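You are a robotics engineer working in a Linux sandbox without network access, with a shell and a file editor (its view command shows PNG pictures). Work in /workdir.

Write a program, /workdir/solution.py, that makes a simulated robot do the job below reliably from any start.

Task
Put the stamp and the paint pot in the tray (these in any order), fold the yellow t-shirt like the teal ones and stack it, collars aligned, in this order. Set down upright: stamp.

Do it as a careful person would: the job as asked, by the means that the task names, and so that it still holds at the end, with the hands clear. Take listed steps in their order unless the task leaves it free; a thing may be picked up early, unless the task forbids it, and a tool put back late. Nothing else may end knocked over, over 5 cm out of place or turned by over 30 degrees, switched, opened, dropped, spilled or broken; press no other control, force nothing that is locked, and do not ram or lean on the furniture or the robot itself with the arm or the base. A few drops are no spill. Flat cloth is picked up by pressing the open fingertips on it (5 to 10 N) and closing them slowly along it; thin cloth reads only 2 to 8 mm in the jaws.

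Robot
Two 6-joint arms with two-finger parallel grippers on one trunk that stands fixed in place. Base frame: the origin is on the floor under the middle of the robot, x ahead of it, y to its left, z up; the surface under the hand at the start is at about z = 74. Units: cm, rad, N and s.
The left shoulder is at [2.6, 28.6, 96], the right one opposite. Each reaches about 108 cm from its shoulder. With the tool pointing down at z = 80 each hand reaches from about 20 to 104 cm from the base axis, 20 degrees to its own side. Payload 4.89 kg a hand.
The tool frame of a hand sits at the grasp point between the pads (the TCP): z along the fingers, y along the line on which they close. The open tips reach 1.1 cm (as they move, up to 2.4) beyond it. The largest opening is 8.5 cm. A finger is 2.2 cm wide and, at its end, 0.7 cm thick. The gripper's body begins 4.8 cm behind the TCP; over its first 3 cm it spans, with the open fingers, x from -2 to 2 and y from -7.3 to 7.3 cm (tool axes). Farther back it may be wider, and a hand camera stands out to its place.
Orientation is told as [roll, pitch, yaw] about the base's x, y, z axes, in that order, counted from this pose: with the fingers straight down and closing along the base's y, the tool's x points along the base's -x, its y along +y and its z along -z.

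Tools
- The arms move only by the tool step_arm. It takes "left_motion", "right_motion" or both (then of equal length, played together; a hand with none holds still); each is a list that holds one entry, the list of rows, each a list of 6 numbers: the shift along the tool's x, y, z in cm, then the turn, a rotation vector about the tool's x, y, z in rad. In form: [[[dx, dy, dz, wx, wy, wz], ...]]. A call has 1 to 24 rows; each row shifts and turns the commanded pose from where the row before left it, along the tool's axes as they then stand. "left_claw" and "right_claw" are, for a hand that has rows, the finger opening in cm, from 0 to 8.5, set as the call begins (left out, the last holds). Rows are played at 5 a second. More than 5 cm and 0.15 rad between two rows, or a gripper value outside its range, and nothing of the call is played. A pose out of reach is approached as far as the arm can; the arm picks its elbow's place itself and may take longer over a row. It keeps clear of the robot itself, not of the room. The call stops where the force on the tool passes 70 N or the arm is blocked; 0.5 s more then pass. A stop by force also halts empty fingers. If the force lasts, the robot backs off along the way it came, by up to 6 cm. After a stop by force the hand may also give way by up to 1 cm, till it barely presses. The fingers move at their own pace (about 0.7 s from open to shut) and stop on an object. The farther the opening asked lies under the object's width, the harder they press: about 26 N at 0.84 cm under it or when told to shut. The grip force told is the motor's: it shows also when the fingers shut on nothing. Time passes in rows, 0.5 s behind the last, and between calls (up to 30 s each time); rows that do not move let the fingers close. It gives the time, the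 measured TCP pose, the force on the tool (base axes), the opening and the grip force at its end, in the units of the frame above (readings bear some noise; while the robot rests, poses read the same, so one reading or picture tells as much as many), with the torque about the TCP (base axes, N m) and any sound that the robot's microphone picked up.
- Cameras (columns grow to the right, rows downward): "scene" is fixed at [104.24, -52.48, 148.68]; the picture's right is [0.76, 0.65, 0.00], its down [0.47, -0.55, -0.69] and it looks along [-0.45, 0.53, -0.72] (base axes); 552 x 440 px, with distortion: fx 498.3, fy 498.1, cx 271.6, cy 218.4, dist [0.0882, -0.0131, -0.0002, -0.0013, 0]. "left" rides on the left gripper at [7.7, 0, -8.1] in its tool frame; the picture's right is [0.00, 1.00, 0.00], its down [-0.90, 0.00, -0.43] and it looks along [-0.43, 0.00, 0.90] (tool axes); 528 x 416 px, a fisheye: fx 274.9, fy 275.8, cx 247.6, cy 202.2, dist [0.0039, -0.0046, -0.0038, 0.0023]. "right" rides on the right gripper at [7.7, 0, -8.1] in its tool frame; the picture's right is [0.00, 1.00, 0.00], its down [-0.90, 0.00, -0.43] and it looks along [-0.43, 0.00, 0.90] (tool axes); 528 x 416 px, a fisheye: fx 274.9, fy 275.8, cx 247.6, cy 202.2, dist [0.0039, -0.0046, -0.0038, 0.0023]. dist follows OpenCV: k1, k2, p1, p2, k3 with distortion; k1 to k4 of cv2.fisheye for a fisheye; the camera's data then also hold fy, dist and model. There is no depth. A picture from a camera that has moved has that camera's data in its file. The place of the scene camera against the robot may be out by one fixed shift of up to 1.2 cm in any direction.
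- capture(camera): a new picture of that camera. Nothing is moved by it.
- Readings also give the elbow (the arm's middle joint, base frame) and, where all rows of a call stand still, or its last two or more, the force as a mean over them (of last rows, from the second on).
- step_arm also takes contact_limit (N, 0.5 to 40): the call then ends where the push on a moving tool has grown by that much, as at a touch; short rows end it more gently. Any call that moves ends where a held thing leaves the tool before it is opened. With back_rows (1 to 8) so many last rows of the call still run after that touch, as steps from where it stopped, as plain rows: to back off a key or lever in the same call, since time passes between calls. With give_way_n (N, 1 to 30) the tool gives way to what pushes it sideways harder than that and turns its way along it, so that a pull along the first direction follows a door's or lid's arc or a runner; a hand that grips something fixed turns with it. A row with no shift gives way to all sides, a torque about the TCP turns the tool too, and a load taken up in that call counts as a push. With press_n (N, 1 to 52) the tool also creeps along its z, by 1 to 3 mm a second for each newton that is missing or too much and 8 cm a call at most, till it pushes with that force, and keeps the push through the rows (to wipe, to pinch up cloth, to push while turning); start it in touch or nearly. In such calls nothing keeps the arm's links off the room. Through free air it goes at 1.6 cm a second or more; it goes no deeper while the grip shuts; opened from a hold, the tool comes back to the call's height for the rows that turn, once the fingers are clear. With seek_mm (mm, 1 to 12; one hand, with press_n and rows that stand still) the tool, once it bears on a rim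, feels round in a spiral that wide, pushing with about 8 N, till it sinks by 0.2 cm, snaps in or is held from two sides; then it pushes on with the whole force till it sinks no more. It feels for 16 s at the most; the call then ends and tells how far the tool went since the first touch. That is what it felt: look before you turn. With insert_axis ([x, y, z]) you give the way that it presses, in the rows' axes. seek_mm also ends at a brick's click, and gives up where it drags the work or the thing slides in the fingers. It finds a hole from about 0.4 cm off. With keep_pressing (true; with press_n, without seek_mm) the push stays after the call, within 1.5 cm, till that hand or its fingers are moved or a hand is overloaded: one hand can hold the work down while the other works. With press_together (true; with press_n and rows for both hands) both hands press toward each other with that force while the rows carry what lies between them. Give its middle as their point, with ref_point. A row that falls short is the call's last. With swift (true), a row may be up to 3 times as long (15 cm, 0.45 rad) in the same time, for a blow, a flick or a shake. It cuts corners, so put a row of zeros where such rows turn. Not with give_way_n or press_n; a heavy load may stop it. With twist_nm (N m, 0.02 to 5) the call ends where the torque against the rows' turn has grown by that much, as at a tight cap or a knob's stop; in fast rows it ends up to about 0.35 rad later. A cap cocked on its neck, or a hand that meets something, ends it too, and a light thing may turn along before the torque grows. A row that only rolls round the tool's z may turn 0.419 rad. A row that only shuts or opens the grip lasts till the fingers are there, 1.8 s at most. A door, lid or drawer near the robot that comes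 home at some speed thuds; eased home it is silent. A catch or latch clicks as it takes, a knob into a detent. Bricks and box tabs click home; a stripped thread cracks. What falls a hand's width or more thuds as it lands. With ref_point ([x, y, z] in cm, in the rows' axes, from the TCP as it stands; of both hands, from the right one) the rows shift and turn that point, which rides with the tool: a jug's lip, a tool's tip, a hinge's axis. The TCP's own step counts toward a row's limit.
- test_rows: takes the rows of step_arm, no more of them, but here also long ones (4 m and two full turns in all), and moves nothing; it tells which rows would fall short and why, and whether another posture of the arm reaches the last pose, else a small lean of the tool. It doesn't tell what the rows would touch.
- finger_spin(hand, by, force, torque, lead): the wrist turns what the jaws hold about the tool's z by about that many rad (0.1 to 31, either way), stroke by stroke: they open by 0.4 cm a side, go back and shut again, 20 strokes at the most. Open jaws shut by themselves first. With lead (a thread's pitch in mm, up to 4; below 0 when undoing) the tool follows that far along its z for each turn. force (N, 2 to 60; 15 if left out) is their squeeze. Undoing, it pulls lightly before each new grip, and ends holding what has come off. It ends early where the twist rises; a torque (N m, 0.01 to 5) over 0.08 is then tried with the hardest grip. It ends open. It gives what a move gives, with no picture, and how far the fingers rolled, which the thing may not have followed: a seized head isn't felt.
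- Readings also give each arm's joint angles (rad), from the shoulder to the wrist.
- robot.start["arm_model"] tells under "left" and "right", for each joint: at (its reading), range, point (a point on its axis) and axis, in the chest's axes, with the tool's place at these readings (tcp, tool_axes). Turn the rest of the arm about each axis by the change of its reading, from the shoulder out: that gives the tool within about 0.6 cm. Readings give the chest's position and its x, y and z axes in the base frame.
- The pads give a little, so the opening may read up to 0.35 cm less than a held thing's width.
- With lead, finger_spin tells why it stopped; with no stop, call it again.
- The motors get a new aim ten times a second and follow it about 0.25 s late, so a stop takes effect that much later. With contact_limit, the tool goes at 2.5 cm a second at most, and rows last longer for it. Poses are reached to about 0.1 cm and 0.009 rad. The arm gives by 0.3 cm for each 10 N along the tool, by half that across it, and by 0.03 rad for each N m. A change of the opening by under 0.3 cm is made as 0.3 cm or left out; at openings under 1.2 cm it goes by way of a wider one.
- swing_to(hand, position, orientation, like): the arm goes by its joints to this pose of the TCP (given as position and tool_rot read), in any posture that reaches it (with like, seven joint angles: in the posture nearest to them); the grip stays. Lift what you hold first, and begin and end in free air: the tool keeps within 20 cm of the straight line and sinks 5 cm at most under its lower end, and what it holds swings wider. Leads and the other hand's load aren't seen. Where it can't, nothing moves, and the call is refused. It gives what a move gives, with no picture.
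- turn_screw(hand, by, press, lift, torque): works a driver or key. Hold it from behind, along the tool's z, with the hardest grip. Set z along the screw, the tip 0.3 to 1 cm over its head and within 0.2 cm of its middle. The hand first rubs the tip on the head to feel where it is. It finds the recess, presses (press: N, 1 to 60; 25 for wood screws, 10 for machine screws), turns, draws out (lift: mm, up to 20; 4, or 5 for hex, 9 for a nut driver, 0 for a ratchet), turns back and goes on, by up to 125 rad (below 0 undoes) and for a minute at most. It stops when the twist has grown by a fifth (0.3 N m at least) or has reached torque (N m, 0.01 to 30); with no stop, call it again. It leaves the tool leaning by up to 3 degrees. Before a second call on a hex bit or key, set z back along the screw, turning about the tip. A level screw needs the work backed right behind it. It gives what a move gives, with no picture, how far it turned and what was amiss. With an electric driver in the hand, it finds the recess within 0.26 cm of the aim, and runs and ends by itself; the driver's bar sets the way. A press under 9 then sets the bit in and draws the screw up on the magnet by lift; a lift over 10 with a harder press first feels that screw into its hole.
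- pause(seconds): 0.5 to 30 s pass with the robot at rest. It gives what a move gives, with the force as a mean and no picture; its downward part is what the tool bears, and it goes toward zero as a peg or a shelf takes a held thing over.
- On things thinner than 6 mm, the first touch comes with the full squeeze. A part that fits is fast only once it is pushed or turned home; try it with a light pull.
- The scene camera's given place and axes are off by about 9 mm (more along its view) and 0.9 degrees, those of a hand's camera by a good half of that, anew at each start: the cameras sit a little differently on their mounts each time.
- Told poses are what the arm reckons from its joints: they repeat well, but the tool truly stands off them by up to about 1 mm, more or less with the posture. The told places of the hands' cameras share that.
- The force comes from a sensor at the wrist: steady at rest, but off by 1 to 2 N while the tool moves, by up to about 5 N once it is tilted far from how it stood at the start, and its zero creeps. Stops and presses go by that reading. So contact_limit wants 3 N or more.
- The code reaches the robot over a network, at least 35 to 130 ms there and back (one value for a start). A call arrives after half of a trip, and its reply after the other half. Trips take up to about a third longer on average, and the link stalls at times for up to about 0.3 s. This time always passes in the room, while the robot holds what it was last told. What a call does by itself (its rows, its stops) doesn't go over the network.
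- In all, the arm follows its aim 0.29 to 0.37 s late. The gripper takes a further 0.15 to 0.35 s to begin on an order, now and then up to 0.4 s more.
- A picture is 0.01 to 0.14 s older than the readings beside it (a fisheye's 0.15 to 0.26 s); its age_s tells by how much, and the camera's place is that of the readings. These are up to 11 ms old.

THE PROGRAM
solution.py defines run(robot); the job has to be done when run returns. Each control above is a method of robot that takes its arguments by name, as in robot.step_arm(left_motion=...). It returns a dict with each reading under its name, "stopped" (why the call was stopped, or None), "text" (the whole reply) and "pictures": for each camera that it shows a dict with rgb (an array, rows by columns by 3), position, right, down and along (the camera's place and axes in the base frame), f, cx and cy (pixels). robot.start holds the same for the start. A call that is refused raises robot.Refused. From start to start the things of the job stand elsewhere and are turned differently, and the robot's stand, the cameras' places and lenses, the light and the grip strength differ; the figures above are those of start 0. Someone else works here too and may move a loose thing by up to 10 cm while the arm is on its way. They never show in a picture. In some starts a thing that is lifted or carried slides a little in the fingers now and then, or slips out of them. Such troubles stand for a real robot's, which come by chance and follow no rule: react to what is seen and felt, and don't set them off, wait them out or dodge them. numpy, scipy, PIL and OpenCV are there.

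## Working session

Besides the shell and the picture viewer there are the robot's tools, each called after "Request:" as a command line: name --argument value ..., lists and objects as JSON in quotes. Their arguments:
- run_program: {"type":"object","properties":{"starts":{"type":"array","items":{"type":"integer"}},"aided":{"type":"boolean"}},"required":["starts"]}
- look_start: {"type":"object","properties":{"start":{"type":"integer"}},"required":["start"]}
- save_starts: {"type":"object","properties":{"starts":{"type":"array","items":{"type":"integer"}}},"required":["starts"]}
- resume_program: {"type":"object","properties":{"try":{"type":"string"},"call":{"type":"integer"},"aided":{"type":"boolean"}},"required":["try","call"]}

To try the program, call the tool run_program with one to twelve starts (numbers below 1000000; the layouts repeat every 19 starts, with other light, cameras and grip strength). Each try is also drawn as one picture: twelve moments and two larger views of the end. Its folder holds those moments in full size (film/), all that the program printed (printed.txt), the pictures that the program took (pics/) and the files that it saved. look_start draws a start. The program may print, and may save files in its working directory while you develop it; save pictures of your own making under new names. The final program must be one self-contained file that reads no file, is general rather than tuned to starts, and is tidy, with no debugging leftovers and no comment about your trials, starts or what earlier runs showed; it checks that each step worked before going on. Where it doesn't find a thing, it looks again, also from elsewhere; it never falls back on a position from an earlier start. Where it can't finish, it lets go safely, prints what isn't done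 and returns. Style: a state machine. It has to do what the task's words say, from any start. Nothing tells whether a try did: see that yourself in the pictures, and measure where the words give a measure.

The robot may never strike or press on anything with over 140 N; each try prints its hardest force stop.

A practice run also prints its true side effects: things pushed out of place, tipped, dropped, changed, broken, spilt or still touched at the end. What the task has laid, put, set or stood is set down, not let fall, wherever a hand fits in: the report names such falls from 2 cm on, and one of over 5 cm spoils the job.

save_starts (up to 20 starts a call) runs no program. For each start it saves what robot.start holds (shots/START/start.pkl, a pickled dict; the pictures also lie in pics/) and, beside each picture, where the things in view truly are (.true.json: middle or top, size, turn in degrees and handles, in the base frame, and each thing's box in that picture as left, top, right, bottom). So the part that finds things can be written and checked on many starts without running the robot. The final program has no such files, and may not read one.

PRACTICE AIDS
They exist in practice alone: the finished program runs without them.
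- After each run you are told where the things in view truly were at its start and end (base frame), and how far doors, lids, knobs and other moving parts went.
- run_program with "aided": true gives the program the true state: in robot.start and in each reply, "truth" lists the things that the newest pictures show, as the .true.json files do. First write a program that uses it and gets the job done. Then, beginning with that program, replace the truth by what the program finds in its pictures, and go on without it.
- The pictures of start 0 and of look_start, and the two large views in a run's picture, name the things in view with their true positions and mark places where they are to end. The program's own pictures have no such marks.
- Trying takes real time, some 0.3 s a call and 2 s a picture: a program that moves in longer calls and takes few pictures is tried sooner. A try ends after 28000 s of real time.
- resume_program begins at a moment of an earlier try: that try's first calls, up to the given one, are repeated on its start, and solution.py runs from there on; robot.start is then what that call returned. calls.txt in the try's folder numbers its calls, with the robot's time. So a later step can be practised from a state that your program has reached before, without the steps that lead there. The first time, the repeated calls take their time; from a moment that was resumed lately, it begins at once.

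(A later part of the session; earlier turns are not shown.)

```bash
cd /workdir && ls && wc -l src/* && cat dev/build.sh && cat src/1_head.py src/2_view.py
```

```text
__pycache__
data
dev
pics
runs
shots
solution.py
src
start0
viz
  134 src/1_head.py
  133 src/2_view.py
  136 src/3_things.py
  126 src/4_shirt.py
  158 src/5_arms.py
  577 src/6_job.py
   84 src/9_dev.py
 1348 total
#!/bin/bash
# build.sh 'CFG dict'  -> dev build;  build.sh final -> clean build
cd /workdir
if [ "$1" = final ]; then cat src/[1-8]_*.py > solution.py; else cat src/[1-9]_*.py > solution.py; echo "_CFG=${1:-{\}}" >> solution.py; [ -n "$2" ] && cat $2 >> solution.py; fi
python3 -m py_compile solution.py && python3 -m pyflakes solution.py 2>/dev/null; wc -l solution.py
"""Put the stamp and the paint pot in the tray, then fold the yellow t-shirt and stack it.

Lengths are in cm and angles in rad, in the base frame, unless a name says otherwise.
"""
from collections import Counter, namedtuple
from itertools import product

import cv2
import numpy as np
from scipy.optimize import least_squares, minimize
from scipy.spatial.transform import Rotation

TABLE = 74.0
HANDS = ("left", "right")
SIDE = {"left": 1.0, "right": -1.0}
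OTHER = {"left": "right", "right": "left"}
UP = np.array([0.0, 0.0, 1.0])
FINGERS_DOWN = np.diag([-1.0, 1.0, -1.0])


class Setback(Exception):
    """A step did not work; the job looks at the table again and goes on from what it sees."""


# ---------------------------------------------------------------- geometry

def turn(vector):
    return Rotation.from_rotvec(vector).as_matrix()


def direction(angle):
    return np.array([np.cos(angle), np.sin(angle)])


def bearing(vector):
    return np.arctan2(vector[1], vector[0])


def wrap(angle, period=2 * np.pi):
    return (angle + period / 2) % period - period / 2


def length(vectors):
    return np.linalg.norm(vectors, axis=-1)


def unit(vector):
    return vector / max(length(vector), 1e-9)


def at(xy, z):
    """Points of the plane, raised to the height z."""
    xy = np.asarray(xy, float)[..., :2]
    return np.concatenate([xy, np.broadcast_to(z, xy.shape[:-1])[..., None]], -1)


class Frame:
    """A level frame: an origin and the bearing of its first axis."""

    def __init__(self, origin, angle):
        self.origin, self.angle = np.asarray(origin, float), angle
        self.axes = np.array([direction(angle), direction(angle + np.pi / 2)])

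    def world(self, points):
        return self.origin + np.asarray(points, float) @ self.axes

    def local(self, points):
        return (np.asarray(points, float) - self.origin) @ self.axes.T


class Box(Frame):
    """A level rectangle about its frame's origin."""

    def __init__(self, origin, angle, size):
        super().__init__(origin, angle)
        self.size = np.asarray(size, float)

    @classmethod
    def around(cls, points, near=0.0):
        """The smallest box round the points, with its first axis nearest to the bearing `near`."""
        angle = np.radians(cv2.minAreaRect(points.astype(np.float32))[2])
        frame = Frame((0, 0), near + wrap(angle - near, np.pi / 2))
        low, high = frame.local(points).min(0), frame.local(points).max(0)
        return cls(frame.world((low + high) / 2), frame.angle, high - low)

    def corners(self):
        return self.world(np.array([(1, 1), (1, -1), (-1, -1), (-1, 1)]) * self.size / 2)

    def outside(self, points):
        """How far points lie beyond the sides; below zero within."""
        return (np.abs(self.local(points)) - self.size / 2).max(-1)


class Grid:
    """Square cells over a part of the table; rows run along x and columns along y."""

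    def __init__(self, low, high, step):
        self.low, self.step = np.asarray(low, float), step
        axes = [np.arange(a, b, step) for a, b in zip(low, high)]
        self.xy = np.stack(np.meshgrid(*axes, indexing="ij"), -1)

    def fill(self, *polygons):
        mask = np.zeros(self.xy.shape[:2], np.uint8)
        for polygon in polygons:
            cells = (polygon - self.low)[:, ::-1] / self.step
            cv2.fillPoly(mask, [np.round(cells * 16).astype(np.int32)], 1, shift=4)
        return mask > 0

    def read(self, image, points):
        cells = np.round((np.asarray(points) - self.low) / self.step).astype(int)
        cells = np.clip(cells, 0, np.array(image.shape[:2]) - 1)
        return image[cells[..., 0], cells[..., 1]]

    def depth(self, mask):
        """For each cell of the mask, the distance to its outline."""
        return cv2.distanceTransform(mask.astype(np.uint8), cv2.DIST_L2, 5) * self.step

    def smooth(self, mask, operation, radius):
        size = 2 * int(round(radius / self.step)) + 1
        kernel = cv2.getStructuringElement(cv2.MORPH_ELLIPSE, (size, size))
        return cv2.morphologyEx(mask.astype(np.uint8), operation, kernel) > 0


def blobs(mask):
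    """The connected parts of a mask with their holes filled, the largest first."""
    outlines = cv2.findContours(mask.astype(np.uint8), cv2.RETR_EXTERNAL, cv2.CHAIN_APPROX_NONE)[0]
    for outline in sorted(outlines, key=cv2.contourArea, reverse=True):
        yield cv2.drawContours(np.zeros(mask.shape, np.uint8), [outline], 0, 1, -1) > 0


def largest(mask):
    return next(blobs(mask), mask)


# ---------------------------------------------------------------- pictures

class View:
    """A picture of a hand's camera. Colours are log ratios (red/green, green/blue, green),
    counted from those of the table top, which takes out the light and the camera's cast."""

    def __init__(self, picture, mount, table_colour=None):
        self.picture = picture
        self.focus = np.array([picture["f"], picture["fy"]])
        self.middle = np.array([picture["cx"], picture["cy"]])
        self.remount(mount)
        self.rgb = picture["rgb"].astype(np.float32)
        red, green, blue = np.moveaxis(np.log(cv2.GaussianBlur(self.rgb, (0, 0), 0.7) + 4), -1, 0)
        self.colour = np.stack([red - green, green - blue, green], -1)
        rows, columns = np.indices(green.shape)
        across, down = (columns - self.middle[0]) / self.focus[0], (rows - self.middle[1]) / self.focus[1]
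        fingers = (down > 0.55) | ((np.abs(across) > 0.29) & (down > 0.1 + np.maximum(np.abs(across) - 0.5, 0)))
        self.clear = (~fingers & (np.hypot(across, down) < 0.98)).astype(np.float32)
        self.table_colour = self.measure_table_colour(table_colour)
        self.colour -= self.table_colour

    def remount(self, mount):
        """Correct the told camera pose by a shift and a turn in the camera's own axes."""
        axes = np.stack([self.picture[name] for name in ("right", "down", "along")], 1)
        self.place, self.axes = self.picture["position"] + axes @ mount[:3], axes @ turn(mount[3:])

    def measure_table_colour(self, known):
        if known is None:
            ahead = Grid((72, -25), (115, 25), 1.0)
            known = np.median(self.sample(self.colour, at(ahead.xy, TABLE))[self.sees(ahead, TABLE)], axis=0)
        alike = (length(self.colour[..., :2] - known[:2]) < 0.05) & (self.clear > 0)
        return np.median(self.colour[alike], axis=0) if alike.sum() > 3000 else known

    def pixels(self, points):
        x, y, z = np.moveaxis((points - self.place) @ self.axes, -1, 0)
        radius = np.hypot(x, y) + 1e-9
        angle = np.arctan2(radius, z)
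        bent = angle * np.polyval([*self.picture["dist"][::-1], 1], np.minimum(angle, 1.3) ** 2)
        return self.middle + self.focus * np.stack([x, y], -1) * (bent / radius)[..., None]

    def ground(self, pixels, z):
        """Where the rays of these pixels meet the level plane at z."""
        flat = (np.asarray(pixels, float) - self.middle) / self.focus
        bent = length(flat)[..., None] + 1e-9
        angle = bent
        for _ in range(4):
            angle = bent / np.polyval([*self.picture["dist"][::-1], 1], angle ** 2)
        rays = np.concatenate([flat / bent * np.sin(angle), np.cos(angle)], -1) @ self.axes.T
        return self.place[:2] + rays[..., :2] * (z - self.place[2]) / np.minimum(rays[..., 2:], -1e-3)

    def sample(self, image, points):
        pixels = self.pixels(points).astype(np.float32)
        return cv2.remap(image, pixels[..., 0], pixels[..., 1], cv2.INTER_LINEAR)

    def sees(self, grid, z):
        return self.sample(self.clear, at(grid.xy, z)) > 0.99

    def plan(self, kind, grid, z):
        """The cells of the level plane at z that show this kind of colour."""
        return COLOURS[kind](*np.moveaxis(self.sample(self.colour, at(grid.xy, z)), -1, 0)) & self.sees(grid, z)

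    def mask(self, kind):
        return COLOURS[kind](*np.moveaxis(self.colour, -1, 0)) & (self.clear > 0)


COLOURS = {
    "table": lambda a, b, light: (np.hypot(a, b) < 0.075) & (np.abs(light) < 0.5),
    "yellow": lambda a, b, light: (b > 0.27) & (a > -0.12) & (a < 0.25 * b + 0.02),
    "teal": lambda a, b, light: (a < -0.4) & (b < 0.05),
    "grey": lambda a, b, light: (a < -0.07) & (a > -0.3) & (b < 0.03),
    "white": lambda a, b, light: (a < -0.07) & (a > -0.3) & (b < 0.03) & (light > 0.2),
    "red": lambda a, b, light: (a > 0.3) & (b < 0.4 * a),
    "wood": lambda a, b, light: (b > 0.11) & (a > 0.3 * b + 0.01) & (a < 1.1 * b),
}


def table_outline(view):
    """The pixels at which the table top ends, leaving out those where the picture does."""
    kernel = np.ones((7, 7), np.uint8)
    top = largest(cv2.morphologyEx(view.mask("table").astype(np.uint8), cv2.MORPH_OPEN, kernel))
    inner = cv2.erode(view.clear, kernel, borderValue=0) > 0
    rim = top & (cv2.erode(top.astype(np.uint8), np.ones((3, 3), np.uint8)) == 0) & inner
    rows, columns = np.argwhere(rim)[::2].T
    outward = -np.stack(np.gradient(cv2.GaussianBlur(top.astype(np.float32), (0, 0), 3)), -1)[rows, columns, ::-1]
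    steps = np.arange(-2.0, 4.0, 0.25)[:, None] * (outward / (length(outward)[:, None] + 1e-9))[:, None]
    probes = (np.c_[columns, rows][:, None] + steps).astype(np.float32)
    light = cv2.remap(cv2.GaussianBlur(view.rgb.sum(-1), (0, 0), 1), probes[..., 0], probes[..., 1], cv2.INTER_CUBIC)
    rise = np.maximum(np.gradient(light, axis=1), 0)[..., None] ** 4 + 1e-9
    pixels = ((probes * rise).sum(1) / rise.sum(1))[light[:, -1] > 1.15 * light[:, 0]]
    return pixels[length(view.ground(pixels, TABLE) - view.place[:2]) < 110]


def calibrate(views):
    """Find the table, and the camera mounts with which all views agree on its outline."""
    everyone = [view for hand in HANDS for view in views[hand]]
    outlines = [table_outline(view) for view in everyone]
    points = np.concatenate([view.ground(pixels, TABLE) for view, pixels in zip(everyone, outlines)])
    if len(points) < 300:
        raise Setback("the table top is not seen")
    low, high = np.percentile(points, (0.2, 99.8), axis=0)
    state = np.r_[np.zeros(12), (low + high) / 2, 0.0, high - low]
    spread = np.tile([0.4, 0.4, 0.4, 0.007, 0.007, 0.007], 2)

    def unpack(state):
        mounts = dict(zip(HANDS, state[:12].reshape(2, 6)))
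        for hand in HANDS:
            for view in views[hand]:
                view.remount(mounts[hand])
        return Box(state[12:14], state[14], state[15:]), mounts

    def errors(state, firmness):
        table, _ = unpack(state)
        parts = [firmness * state[:12] / spread]
        for view, pixels in zip(everyone, outlines):
            points = view.ground(pixels, TABLE)
            slant = length(at(points, TABLE) - view.place) ** 2 / (view.place[2] - TABLE)
            misses = table.outside(points) / (0.004 * slant)
            parts.append(np.sign(misses) * np.sqrt(np.log1p((misses / firmness) ** 2)))
        return np.concatenate(parts)

    for firmness in (12.0, 4.0, 1.0):
        state = least_squares(errors, state, x_scale=np.r_[spread, 1, 1, 0.01, 1, 1], args=(firmness,),
                              max_nfev=20).x
        table, _ = unpack(state)
        for i, view in enumerate(everyone):
            local = table.local(view.ground(outlines[i], TABLE))
            axis = (np.abs(local) - table.size / 2).argmax(1)
            sign = np.sign(local[np.arange(len(local)), axis])
            flank = sign * table.local(view.place[:2])[axis] > table.size[axis] / 2 + 2
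            outlines[i] = outlines[i][~flank]
    return unpack(state)
```

```bash
cd /workdir && cat src/3_things.py src/4_shirt.py
```

```text
# ---------------------------------------------------------------- finding the rigid things

# An item is a body of revolution: convex parts, each given as (height, radius) rings.
Item = namedtuple("Item", "name parts radius grip_height grip_width")
STAMP = Item("stamp", (((0.4, 2.6), (1.7, 2.6)), ((1.7, 0.9), (3.0, 0.9)),
                       ((2.9, 0.9), (4.0, 1.55), (5.6, 1.55), (6.3, 1.1))), 2.6, 4.4, 3.0)
POT = Item("paint pot", (((0, 2.2), (5.5, 2.2)),), 2.2, 3.8, 4.4)
Sighting = namedtuple("Sighting", "place lying match")  # lying: bearing from foot to top, or None
TRAY_FLOOR, TRAY_RIM = TABLE + 0.4, TABLE + 2.2


def table_grid(table, step=0.25):
    return Grid(table.corners().min(0), table.corners().max(0), step)


def whole(view, grid, mask, z):
    """Whether the picture shows the mask with a margin all round."""
    return view.sees(grid, z)[grid.smooth(mask, cv2.MORPH_DILATE, 1.0)].all()


def find_tray(view, table):
    grid, z = table_grid(table), TRAY_RIM - 0.6
    pale = view.plan("grey", grid, z) | view.plan("wood", grid, z) | view.plan("red", grid, z)
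    pale &= table.outside(view.ground(view.pixels(at(grid.xy, z)), TABLE)) < -0.7
    for blob in blobs(grid.smooth(pale, cv2.MORPH_CLOSE, 0.75)):
        blob = largest(grid.smooth(blob, cv2.MORPH_OPEN, 2.9))
        if blob.sum() * grid.step ** 2 < 120 or not whole(view, grid, blob, z):
            return None
        box = Box.around(grid.xy[blob])
        if box.size[1] > box.size[0]:
            box = Box.around(grid.xy[blob], box.angle - np.sign(box.angle) * np.pi / 2)
        return box if blob.sum() * grid.step ** 2 > 0.85 * box.size.prod() else None
    return None


def print_cells(view, grid, z, cloth):
    """The cells of a shirt's flower print."""
    marks = view.plan("red", grid, z) | view.plan("white", grid, z)
    return marks & (grid.depth(cloth) > 0.8)


def find_pile(view, table, z):
    """The teal pile as a box whose first axis points to the collars, away from the print."""
    grid = table_grid(table)
    pile = largest(grid.smooth(view.plan("teal", grid, z), cv2.MORPH_OPEN, 0.5))
    flowers = print_cells(view, grid, z, pile)
    if pile.sum() * grid.step ** 2 < 300 or not flowers.any() or not whole(view, grid, pile, z):
        return None
    return Box.around(grid.xy[pile], bearing(grid.xy[pile].mean(0) - grid.xy[flowers].mean(0)))


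def item_rings(item, place, lying):
    """The outline points of each part of an item that stands at a place, or lies with its grip there."""
    angles = np.linspace(0, 2 * np.pi, 20, endpoint=False)
    if lying is None:
        foot, axes = at(place, TABLE), np.eye(3)
    else:
        axes = turn(lying * UP) @ turn([0, np.pi / 2, 0])
        foot = at(place, TABLE + item.radius) - item.grip_height * axes[:, 2]
    return [foot + np.concatenate([at(radius * direction(angles).T, height) for height, radius in part]) @ axes.T
            for part in item.parts]


def fit_item(view, item, blob, hidden):
    """The pose, standing or lying, whose silhouette matches a blob of the picture best."""
    middle = np.argwhere(blob).mean(0)[::-1]
    half = int(1.3 * np.sqrt(blob.sum())) + 4
    zoom = 60.0 / half
    crop = np.array([[zoom, 0, 60 - zoom * middle[0]], [0, zoom, 60 - zoom * middle[1]]])
    blob, hidden = (cv2.warpAffine(m.astype(np.float32), crop, (120, 120)) for m in (blob, hidden))

    def mismatch(pose):
        shape = np.zeros((120, 120), np.uint8)
        for points in item_rings(item, pose[:2], pose[2] / 3 if len(pose) > 2 else None):
            hull = cv2.convexHull(np.round(16 * (view.pixels(points) * zoom + crop[:, 2])).astype(np.int32))
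            cv2.fillConvexPoly(shape, hull, 1, shift=4)
        return 1 - (shape * blob).sum() / np.maximum(shape * (1 - hidden), blob).sum()

    def refine(pose):
        simplex = np.vstack([pose, pose + 0.8 * np.eye(len(pose))])
        return minimize(mismatch, pose, method="Nelder-Mead", options=dict(initial_simplex=simplex, xatol=0.05))

    centre = view.ground(middle, TABLE + 2.6)
    stands = refine(centre)
    starts = [np.r_[centre + 1.5 * direction(angle), 3 * angle] for angle in np.arange(0, 6.2, np.pi / 6)]
    lies = refine(min(starts, key=mismatch))
    if lies.fun > stands.fun - 0.04:
        return Sighting(stands.x, None, 1 - stands.fun)
    place, lying = lies.x[:2], lies.x[2] / 3
    if item is POT:  # its silhouette is the same from both ends, but the lid is the paler one
        along = np.linspace(-3.3, 1.2, 10)[None, :, None] * direction(lying)
        light = view.sample(view.colour, at(place + along, TABLE + 2 * item.radius))[0, :, 2]
        if light[:3].mean() > light[-3:].mean():
            place, lying = place + (5.5 - 2 * item.grip_height) * direction(lying), lying + np.pi
    return Sighting(place, wrap(lying), 1 - lies.fun)


def find_item(view, item, table, tray):
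    """The best sighting of the stamp anywhere on the table, or of the pot outside the tray."""
    pixels = np.indices(view.clear.shape)[::-1].transpose(1, 2, 0)
    hidden = view.mask("yellow") | view.mask("teal")
    hidden = cv2.dilate(np.any([hidden, *blobs(hidden)], axis=0).astype(np.uint8), np.ones((3, 3), np.uint8)) > 0
    hidden |= (view.clear == 0) | (table.outside(view.ground(pixels, TABLE)) > -0.7)
    if item is STAMP:
        shown = view.mask("wood")
    else:
        hidden |= view.mask("wood") | (tray.outside(view.ground(pixels, TRAY_RIM - 1)) < 1.0)
        shown = ~view.mask("table") & (view.colour[..., 2] > -0.9)
    shown = cv2.morphologyEx((shown & ~hidden).astype(np.uint8), cv2.MORPH_OPEN, np.ones((3, 3), np.uint8))
    sightings = []
    for blob in blobs(shown):
        middle = view.ground(np.argwhere(blob).mean(0)[::-1], TABLE + 3)
        area = blob.sum() * (length(at(middle, TABLE + 3) - view.place) / view.focus[0]) ** 2
        if 11 < area < 50 and (item is STAMP or view.mask("white")[blob].mean() > 0.15):
            sightings.append(fit_item(view, item, blob, hidden & ~blob))
    best = max(sightings, key=lambda sighting: sighting.match, default=None)
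    return best if best and best.match > 0.68 else None


def find_stowed_pot(view, tray):
    """The place of the pot in the tray, by the round edge of its lid or else by its red label."""
    grid = Grid(tray.origin - 12, tray.origin + 12, 0.15)
    inside = tray.outside(grid.xy) < -2.0
    light = view.sample(view.colour, at(grid.xy, TABLE + 5.9))[..., 2]
    slopes = np.gradient(light, grid.step)
    ring = direction(np.linspace(0, 2 * np.pi, 32, endpoint=False)).T
    falls = [np.roll(-(way[0] * slopes[0] + way[1] * slopes[1]), np.round(-POT.radius * way / grid.step).astype(int),
                     (0, 1)) for way in ring]
    roundness = np.tanh(np.array(falls) / 0.15).mean(0) * inside
    if roundness.max() > 0.6:
        return grid.xy[np.unravel_index(roundness.argmax(), roundness.shape)]
    beside_stamp = grid.smooth(grid.smooth(view.plan("wood", grid, TABLE + 2), cv2.MORPH_OPEN, 0.6), cv2.MORPH_DILATE, 2)
    label = grid.xy[view.plan("red", grid, TABLE + 2) & (tray.outside(grid.xy) < -0.5) & ~beside_stamp]
    return label.mean(0) if len(label) * grid.step ** 2 > 0.6 else None


# ---------------------------------------------------------------- recognising the shirt

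# One half of the flat shirt, as (distance from the collar, distance from the middle line).
HALF_OUTLINE = np.array([(1.2, 0), (0, 5.7), (5.2, 17.2), (12.5, 25), (19.5, 20), (18.5, 16.9), (47.3, 17.2)])
OUTLINE = np.vstack([HALF_OUTLINE, HALF_OUTLINE[:0:-1] * (1, -1)])
SHIRT_LENGTH = HALF_OUTLINE[-1, 0]
CORNERS = {"hem": (HALF_OUTLINE[6], np.array([0.707, 0.707])), "sleeve": (HALF_OUTLINE[3], np.array([0.1, 1.0]))}
Grip = namedtuple("Grip", "place inward")  # a place to pinch, and the way from there into the cloth


class Cloth:
    """The yellow shirt as one picture shows it on the level plane at z."""

    def __init__(self, view, table, z):
        self.grid = grid = Grid(table.corners().min(0) - (6, 0), table.corners().max(0), 0.2)
        self.seen = view.sees(grid, z)
        yellow = grid.smooth(view.plan("yellow", grid, z), cv2.MORPH_OPEN, 0.4)
        self.mask = largest(grid.smooth(yellow, cv2.MORPH_CLOSE, 0.6))
        self.points = grid.xy[self.mask]
        self.area = len(self.points) * grid.step ** 2
        self.depth = grid.depth(self.mask)
        self.on_table = table.outside(grid.xy) < -2.0
        self.print = grid.xy[print_cells(view, grid, z, self.mask)]
        self.face_up = len(self.print) * grid.step ** 2 > 10
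        self.whole = not (grid.smooth(self.mask, cv2.MORPH_DILATE, 0.8) & self.on_table & ~self.seen).any()

    def grip(self, merit, inset=1.3):
        """The place on the table, far enough within the outline, that has the highest merit."""
        places = self.grid.xy[(self.depth >= inset) & self.on_table]
        merits = merit(places) if len(places) else np.array([-np.inf])
        if merits.max() == -np.inf:
            return None
        place = places[merits > merits.max() - 0.15].mean(0)
        return Grip(place, unit(self.points[length(self.points - place) < 5].mean(0) - place))

    def corner(self, near, outward, inset=1.3):
        """The grip that lies farthest outward within a hand's width of a point."""
        return self.grip(lambda p: np.where(length(p - near) < 7, p @ outward, -np.inf), inset)

    def sides(self, frame, stations):
        """The right and the left edge at stations along a frame's axis."""
        local = frame.local(self.points)
        bands = [local[np.abs(local[:, 0] - station) < 0.6, 1] for station in stations]
        if min(map(len, bands)) == 0:
            raise Setback("the shirt does not lie as expected")
        return np.array([(band.min(), band.max()) for band in bands])

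    def body_frame(self, stations):
        """The frame of a shirt that lies hem away: along its middle line, counted from the collar."""
        frame = Frame((self.points[:, 0].max() - SHIRT_LENGTH, self.points[:, 1].mean()), 0.0)
        for _ in range(2):
            slope, offset = np.polyfit(stations, self.sides(frame, stations).mean(1), 1)
            frame = Frame(frame.world((0, offset)), frame.angle + np.arctan(slope))
            hem = np.percentile(frame.local(self.points)[:, 0], 98.5) + 0.3
            frame = Frame(frame.world((hem - SHIRT_LENGTH, 0)), frame.angle)
        return frame


def spaced(polygon, step):
    """Points round a polygon, its corners among them."""
    edges = zip(polygon, np.roll(polygon, -1, axis=0))
    return np.vstack([np.linspace(a, b, max(1, round(length(b - a) / step)), endpoint=False) for a, b in edges])


class Drape:
    """The shirt, doubled along the line between two held points of its outline and laid out in a frame."""

    RIM = spaced(OUTLINE, 1.5)

    def __init__(self, left, right, frame):
        self.held, self.frame = (left, right), frame
        self.crease = Frame((left + right) / 2, bearing(right - left) - np.pi / 2)

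    def place(self, points):
        local = self.crease.local(points)
        return self.frame.world(np.stack([np.abs(local[..., 0]), local[..., 1]], -1))

    def halves(self):
        local = self.crease.local(self.RIM)
        return [self.frame.world(np.c_[np.maximum(sign * local[:, 0], 0), local[:, 1]]) for sign in (1, -1)]

    def corner(self, cloth, name, side):
        """A grip on a corner of the shirt; None if other cloth lies with it or it is off the table."""
        point, outward = (vector * (1, side) for vector in CORNERS[name])
        if min(length(point - held) for held in self.held) < 4.5:
            place = self.place(point)
            outward = unit(place - self.place(point - 8 * outward))
        else:
            place = self.place(point)
            outward = unit(self.place(point + outward) - place)
            if cloth.grid.read(cloth.grid.fill(*self.halves()), place + 2.5 * outward):
                return None
        grip = cloth.corner(place, outward)
        return grip if grip and cloth.grid.read(cloth.depth, grip.place + 2.5 * outward) < 0.5 else None

    def hangs_from_hem(self):
        return all(held[0] > SHIRT_LENGTH - 4 and abs(held[1]) > 12 for held in self.held)


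def recognise(cloth, left, right):
    """The drape that best explains the cloth laid down from these two places, and how well it does."""
    middle = (left + right) / 2
    grid = Grid(middle - (58, 42), middle + (10, 42), 0.7)
    usable = cloth.grid.read(cloth.seen & cloth.on_table, grid.xy)
    shown = cloth.grid.read(cloth.mask, grid.xy) & usable

    def drape(pair, shift):
        return Drape(*pair, Frame(middle + (1, 0) + shift[:2], bearing(right - left) - np.pi / 2 + shift[2] / 30))

    def mismatch(shift, pair):
        shape = grid.fill(*drape(pair, shift).halves()) & usable
        return 1 - np.count_nonzero(shape & shown) / max(1, np.count_nonzero(shape | shown))

    holds = spaced(OUTLINE, 3.5)
    pairs = [(a, b) for a in holds for b in holds
             if a[1] + b[1] >= 0 and -2 < length(a - b) - length(left - right) < 8]
    pairs.sort(key=lambda pair: mismatch(np.zeros(3), pair))
    simplex = np.vstack([np.zeros(3), 1.5 * np.eye(3)])
    fits = [(minimize(mismatch, np.zeros(3), (pair,), "Nelder-Mead",
                      options=dict(initial_simplex=simplex, maxfev=50)), pair) for pair in pairs[:14]]
    if not fits:
        raise Setback("the shirt was not held by two far points")
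    fit, pair = min(fits, key=lambda entry: entry[0].fun)
    return drape(pair, fit.x), 1 - fit.fun
```

```bash
cd /workdir && cat src/5_arms.py src/9_dev.py
```

```text
# ---------------------------------------------------------------- moving the arms

Pose = namedtuple("Pose", "point axes")
OPEN = 8.5
CLEAR = TABLE + 15  # empty hands travel at least this high
CAMERA = np.array([7.7, 0.0, -8.1])


def tool_axes(heading=0.0, lean=0.0):
    """Fingers that lean toward the heading and close level, across it."""
    return turn(heading * UP) @ turn([0, -lean, 0]) @ FINGERS_DOWN


def heading_of(axes):
    return bearing(axes[:, 1]) - np.pi / 2


def shoulder(hand):
    return np.array([6.0, 42.0 * SIDE[hand], 96.0])


def outward(hand, point):
    """The bearing in which a lean gains the most reach."""
    return bearing(point[:2] - shoulder(hand)[:2]) + 0.15 * SIDE[hand]


def farthest(hand, y):
    """The largest x at which a hand can work on the table at this y."""
    return shoulder(hand)[0] + np.sqrt(max(0.0, 102.5 ** 2 - (y - shoulder(hand)[1]) ** 2))


def reaches(hand, point, axes):
    """Whether upper arm and forearm span the way to the first wrist joint of this pose."""
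    wrist = point - 24.2 * axes[:, 2] - shoulder(hand)
    forward = at(direction(bearing(wrist) + SIDE[hand] * np.arcsin(min(1.0, 13.4 / length(wrist[:2])))), 0)
    joint = wrist - 10.0 * unit(np.cross(axes[:, 2], np.cross(UP, forward)))
    return np.hypot(joint @ forward, joint[2]) < 80.6


def free_pose(hand, point, heading=0.0, lean=0.0):
    """The pose with this heading and lean, tipped outward as far as the reach needs."""
    point = np.asarray(point, float)
    pivot = at(direction(outward(hand, point) - np.pi / 2), 0)
    for tip in np.arange(0, 1.4, 0.03):
        axes = turn(tip * pivot) @ tool_axes(heading, lean)
        if reaches(hand, point, axes):
            return Pose(point, axes)
    raise Setback(f"{point.round()} is out of the {hand} hand's reach")


def level_pose(hand, point, heading, lean=0.0):
    """A pose whose fingers close level, as near the heading as the reach allows; None if there is none."""
    for share in np.linspace(0, 1, 6):
        for more in np.arange(lean, 0.45 + 0.2 * share, 0.03):
            axes = tool_axes(heading + share * (outward(hand, point) - heading), more)
            if reaches(hand, point, axes):
                return Pose(point, axes)
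    return None


def easy_heading(hand, heading):
    """Of the two headings that close along the same line, the one that suits this arm."""
    return wrap(heading + 0.4 * SIDE[hand], np.pi) - 0.4 * SIDE[hand]


def lookout(hand, centre, radius, height):
    """The pose nearest to overhead from which the camera sees a disc of the table past the fingers."""
    offsets = [(back, aside) for back in range(0, 52, 3) for aside in range(0, 52, 3)]
    for back, aside in sorted(offsets, key=lambda offset: np.hypot(*offset)):
        near, far = np.arctan2([back - radius, back + radius], height)
        axes = tool_axes(0.0, (near + far) / 2 - 0.12)
        point = at(centre + np.array([-back, SIDE[hand] * aside]), TABLE + height) - axes @ CAMERA
        if far - near < 0.8 and reaches(hand, point, axes):
            return Pose(point, axes)
    raise Setback(f"the {hand} camera cannot be brought over {np.round(centre)}")


def arc(start, end, height, count=6):
    """Points of a half ellipse from start (left out) to end."""
    angles = np.linspace(0, np.pi, count + 1)[1:, None]
    return start + (end - start) * (1 - np.cos(angles)) / 2 + height * np.sin(angles) * UP


class Arms:
    """Both arms, moved along poses of the base frame."""

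    def __init__(self, robot):
        self.robot, self.reading = robot, robot.start
        self.aim = {hand: self.pose(hand) for hand in HANDS}
        self.opening = {hand: self.gap(hand) for hand in HANDS}

    def pose(self, hand):
        axes = Rotation.from_euler("xyz", self.reading[hand + "_tool_rot"]).as_matrix() @ FINGERS_DOWN
        return Pose(np.array(self.reading[hand + "_position"], float), axes)

    def gap(self, hand):
        return self.reading[hand + "_finger_gap"]

    def holds(self, hand):
        return self.opening[hand] == 0 and self.gap(hand) > 0.08

    def picture(self, hand):
        return self.robot.capture(camera=hand)["pictures"][hand]

    def move(self, ways, opening=None, step=4.7, rest=0, **options):
        """Move hands together through their lists of poses; a bare point keeps the hand's axes.
        `opening` is for all of these hands or a dict by hand. Tells whether a contact limit ended it."""
        paths = {hand: [self.aim[hand]] for hand in ways}
        for leg in range(max(map(len, ways.values()))):
            legs = {}
            for hand, way in ways.items():
                start = paths[hand][-1]
                goal = way[leg] if leg < len(way) else start
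                goal = goal if isinstance(goal, Pose) else Pose(np.asarray(goal, float), start.axes)
                legs[hand] = start, goal.point - start.point, Rotation.from_matrix(start.axes.T @ goal.axes).as_rotvec()
            count = int(np.ceil(max(max(length(shift) / step, length(spin) / 0.14) for _, shift, spin in legs.values())
                                - 0.01))
            for hand, (start, shift, spin) in legs.items():
                paths[hand] += [Pose(start.point + shift * i / count, start.axes @ turn(spin * i / count))
                                for i in range(1, count + 1)]
        for path in paths.values():
            path += [path[-1]] * max(rest, len(path) == 1)
        if opening is not None:
            self.opening.update(opening if isinstance(opening, dict) else dict.fromkeys(ways, opening))
        rows = len(next(iter(paths.values()))) - 1
        return any(self.play({hand: path[i:i + 25] for hand, path in paths.items()}, options)
                   for i in range(0, rows, 24))

    def play(self, paths, options):
        orders = {}
        for hand, path in paths.items():
            rows = [[*(a.axes.T @ (b.point - a.point)), *Rotation.from_matrix(a.axes.T @ b.axes).as_rotvec()]
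                    for a, b in zip(path, path[1:])]
            orders[hand + "_motion"] = [np.array(rows).tolist()]
            orders[hand + "_claw"] = float(np.clip(self.opening[hand], 0, OPEN))
        self.reading = self.robot.step_arm(**orders, **options)
        stopped = self.reading["stopped"]
        short = [hand for hand, path in paths.items() if length(self.pose(hand).point - path[-1].point) > 1.5]
        for hand, path in paths.items():
            self.aim[hand] = self.pose(hand) if stopped or short or "press_n" in options else path[-1]
        if stopped and "contact_limit" not in options:
            raise Setback(f"a move was stopped: {stopped}")
        if short and not stopped and "press_n" not in options:
            raise Setback(f"the {short[0]} hand fell short of its goal")
        return bool(stopped)

    def stay(self, hands, opening=None, rows=1, **options):
        return self.move({hand: [self.aim[hand]] for hand in hands}, opening, rest=rows, **options)

    def overhead(self, hand, *goals):
        """A way for an empty hand: up out of the things, across, and down to its goals."""
        way = []
        for pose in (self.aim[hand], goals[0]):
            lift = max(0.0, CLEAR - pose.point[2])
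            way.append(Pose(pose.point - pose.axes[:, 2] * lift / max(0.5, -pose.axes[2, 2]), pose.axes))
        return way + list(goals)




# ================================================================ DEV ONLY
import builtins as _b, pickle as _pk, glob as _glob, time as _time, os as _os, traceback as _tb
np.set_printoptions(suppress=True, precision=1, linewidth=200)
def print(*a):
    with open('log.txt','a') as f: _b.print(*a,file=f)
    if not str(a[0]).startswith(' '): _b.print(*[str(x)[:150] for x in a])
class _Robot:
    def __init__(s,r): s.r=r; s.start=r.start; s.Refused=r.Refused; s.n=0; s.t=r.start['t']; s.truth=r.start.get('truth')
    def note(s,o):
        s.n+=1; s.t=o.get('t',s.t); s.truth=o.get('truth') or s.truth; return o
    def capture(s,**k): return s.note(s.r.capture(**k))
    def step_arm(s,**k):
        t=_time.time(); t0=s.t; o=s.note(s.r.step_arm(**k))
        print(f"  #{s.n} [{s.t:.0f} +{s.t-t0:.1f} r{_time.time()-t:.0f}]",*[f"{h[0]} {np.array(o[h+'_position'])} F{np.array(o[h+'_ft_force'])} g{o[h+'_finger_gap']}" for h in HANDS if h+'_motion' in k],*[x for x in k if '_motion' not in x and 'claw' not in x],(o['stopped'] or '')[:90])
        if 'short' in o['text'] or 'ound' in o['text'][-400:]: print('   TEXT',[l[:250] for l in o['text'].split('\n') if 'short' in l or 'ound' in l])
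        return o
def _enc(o):
    if isinstance(o,Box): return ('__Box',o.origin,o.angle,o.size)
    if isinstance(o,Frame): return ('__Frame',o.origin,o.angle)
    if isinstance(o,Item): return ('__Item',o.name)
    if hasattr(o,'_fields'): return ('__nt',type(o).__name__,[_enc(x) for x in o])
    if isinstance(o,Counter): return o
    if isinstance(o,dict): return {k:_enc(v) for k,v in o.items()}
    if isinstance(o,(list,tuple)): return type(o)(_enc(x) for x in o)
    return o
def _dec(o):
    if isinstance(o,tuple) and o and isinstance(o[0],str) and o[0].startswith('__'):
        return {'__Box':lambda:Box(*o[1:]),'__Frame':lambda:Frame(*o[1:]),'__Item':lambda:STAMP if o[1]=='stamp' else POT,'__nt':lambda:globals()[o[1]](*[_dec(x) for x in o[2]])}[o[0]]()
    if isinstance(o,Counter): return o
    if isinstance(o,dict): return {k:_dec(v) for k,v in o.items()}
    if isinstance(o,(list,tuple)): return type(o)(_dec(x) for x in o)
    return o
_D={}
def _draw():
    if 'img' in _D: cv2.imwrite(_D['name'],_D['img'][...,::-1])
def _px(p): return (int((_D['hi'][1]-p[1])/0.16),int((_D['hi'][0]-p[0])/0.16))
_ci=Cloth.__init__
def _cloth(s,view,table,z):
    _ci(s,view,table,z); j=_D['job']; c=(s.points.min(0)+s.points.max(0))/2 if s.area>50 else np.array([80,0]); y=np.clip(c[1],view.place[1]-25,view.place[1]+25)
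    _D['hi']=hi=np.array([j.edge+54,y+36]); g=Grid(hi-(62,72),hi,0.16)
    _D['img']=im=np.ascontiguousarray(np.clip(view.sample(view.rgb,at(g.xy,z)),0,255).astype(np.uint8)[::-1,::-1]); _D['name']=f"c{j.robot.n:03d}_{_D['state']}.png"
    for x in range(50,131,10): cv2.putText(im,str(x),(0,_px((x,0))[1]+3),0,.35,(0,0,255))
    for y in range(-80,81,10): cv2.putText(im,'|'+str(y),(_px((0,y))[0]-1,im.shape[0]-4),0,.35,(0,0,255))
    for t in j.robot.truth or []:
        if t['name']=='yellow t-shirt' and 'own_corners' in t:
            for k,p in enumerate(t['own_corners']+[t['neck']]): cv2.circle(im,_px(p),2,[(255,0,0),(255,0,0),(0,0,255),(0,0,255),(0,255,0)][k],-1)
            print('   truth',{k:t.get(k) for k in('centre','corners','top_z','lies_open')})
    print(f"   cloth {_D['name']} area {s.area:.0f} whole {s.whole} print {len(s.print)*.04:.0f} cam {view.place}"); _draw()
Cloth.__init__=_cloth
_rec=recognise
def recognise(cloth,l,r):
    d,m=_rec(cloth,l,r); print(f"   drape {d.held} match {m:.2f} span {length(l-r):.1f}")
    for h in d.halves(): cv2.polylines(_D['img'],[np.array([_px(p) for p in h])],True,(0,90,255),1)
    cv2.putText(_D['img'],f"{m:.2f} up={cloth.face_up}",(30,36),0,.5,(255,255,255)); _draw(); return d,m
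class _Job(Job):
    def enter(s,state):
        _D['state']=state; r=s.robot
        _pk.dump(dict(t=s.arms.reading['t'],pos=[s.arms.reading[h+'_position'] for h in HANDS],n=r.n,state=state,aim=_enc(s.arms.aim),opening=s.arms.opening,
                      job=_enc({k:v for k,v in s.__dict__.items() if k not in('robot','arms')})),open(f'st{r.n:03d}_{state}.pkl','wb'))
        print(f" == {state} @{r.n} t={r.t:.0f} real {_time.time()-_D['t0']:.0f}")
        if state in _CFG.get('stop',()): return 'done'
        if _time.time()-_D['t0']>_CFG.get('real',1e9) or _os.path.exists('/workdir/STOP'): return 'done'
        return super().enter(state)
    def view(s,hand):
        v=super().view(hand); _pk.dump((v.picture,s.mounts[hand],s.table_colours[hand],s.robot.truth),open(f'v{s.robot.n:03d}.pkl','wb')); return v
    def pinch(s,grips,*a,**k):
        print('   pinch',{h:g.place for h,g in grips.items()})
        if 'img' in _D:
            for h,g in grips.items(): cv2.drawMarker(_D['img'],_px(g.place),(255,0,255) if h=='left' else (0,255,255),0,9,1)
            _draw()
        return super().pinch(grips,*a,**k)
def run(robot):
    r=_Robot(robot); job=_Job(r); _D['job']=job; _D['t0']=_time.time(); state='survey'
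    if robot.start['t']>0:
        best=[]
        for f in _glob.glob('/workdir/runs/*/st*.pkl'):
            d=_pk.load(open(f,'rb')); best.append((length(np.ravel(d['pos'])-np.ravel([robot.start[h+'_position'] for h in HANDS]))+abs(d['t']-robot.start['t'])*.3,-_os.path.getmtime(f),f))
        e,_,f=min(best); d=_pk.load(open(f,'rb')); print('resume',f,round(e,2))
        job.__dict__.update(_dec(d['job'])); job.arms.aim=_dec(d['aim']); job.arms.opening=d['opening']; state=d['state']; r.n=d['n']; job.visits[state]-=1
    try: job.run(_CFG.get('state',state))
    except Exception: print(_tb.format_exc()[-1500:]); _b.print(_tb.format_exc()[-600:])
    print(f" == end t={r.t:.0f} real {_time.time()-_D['t0']:.0f}")
```

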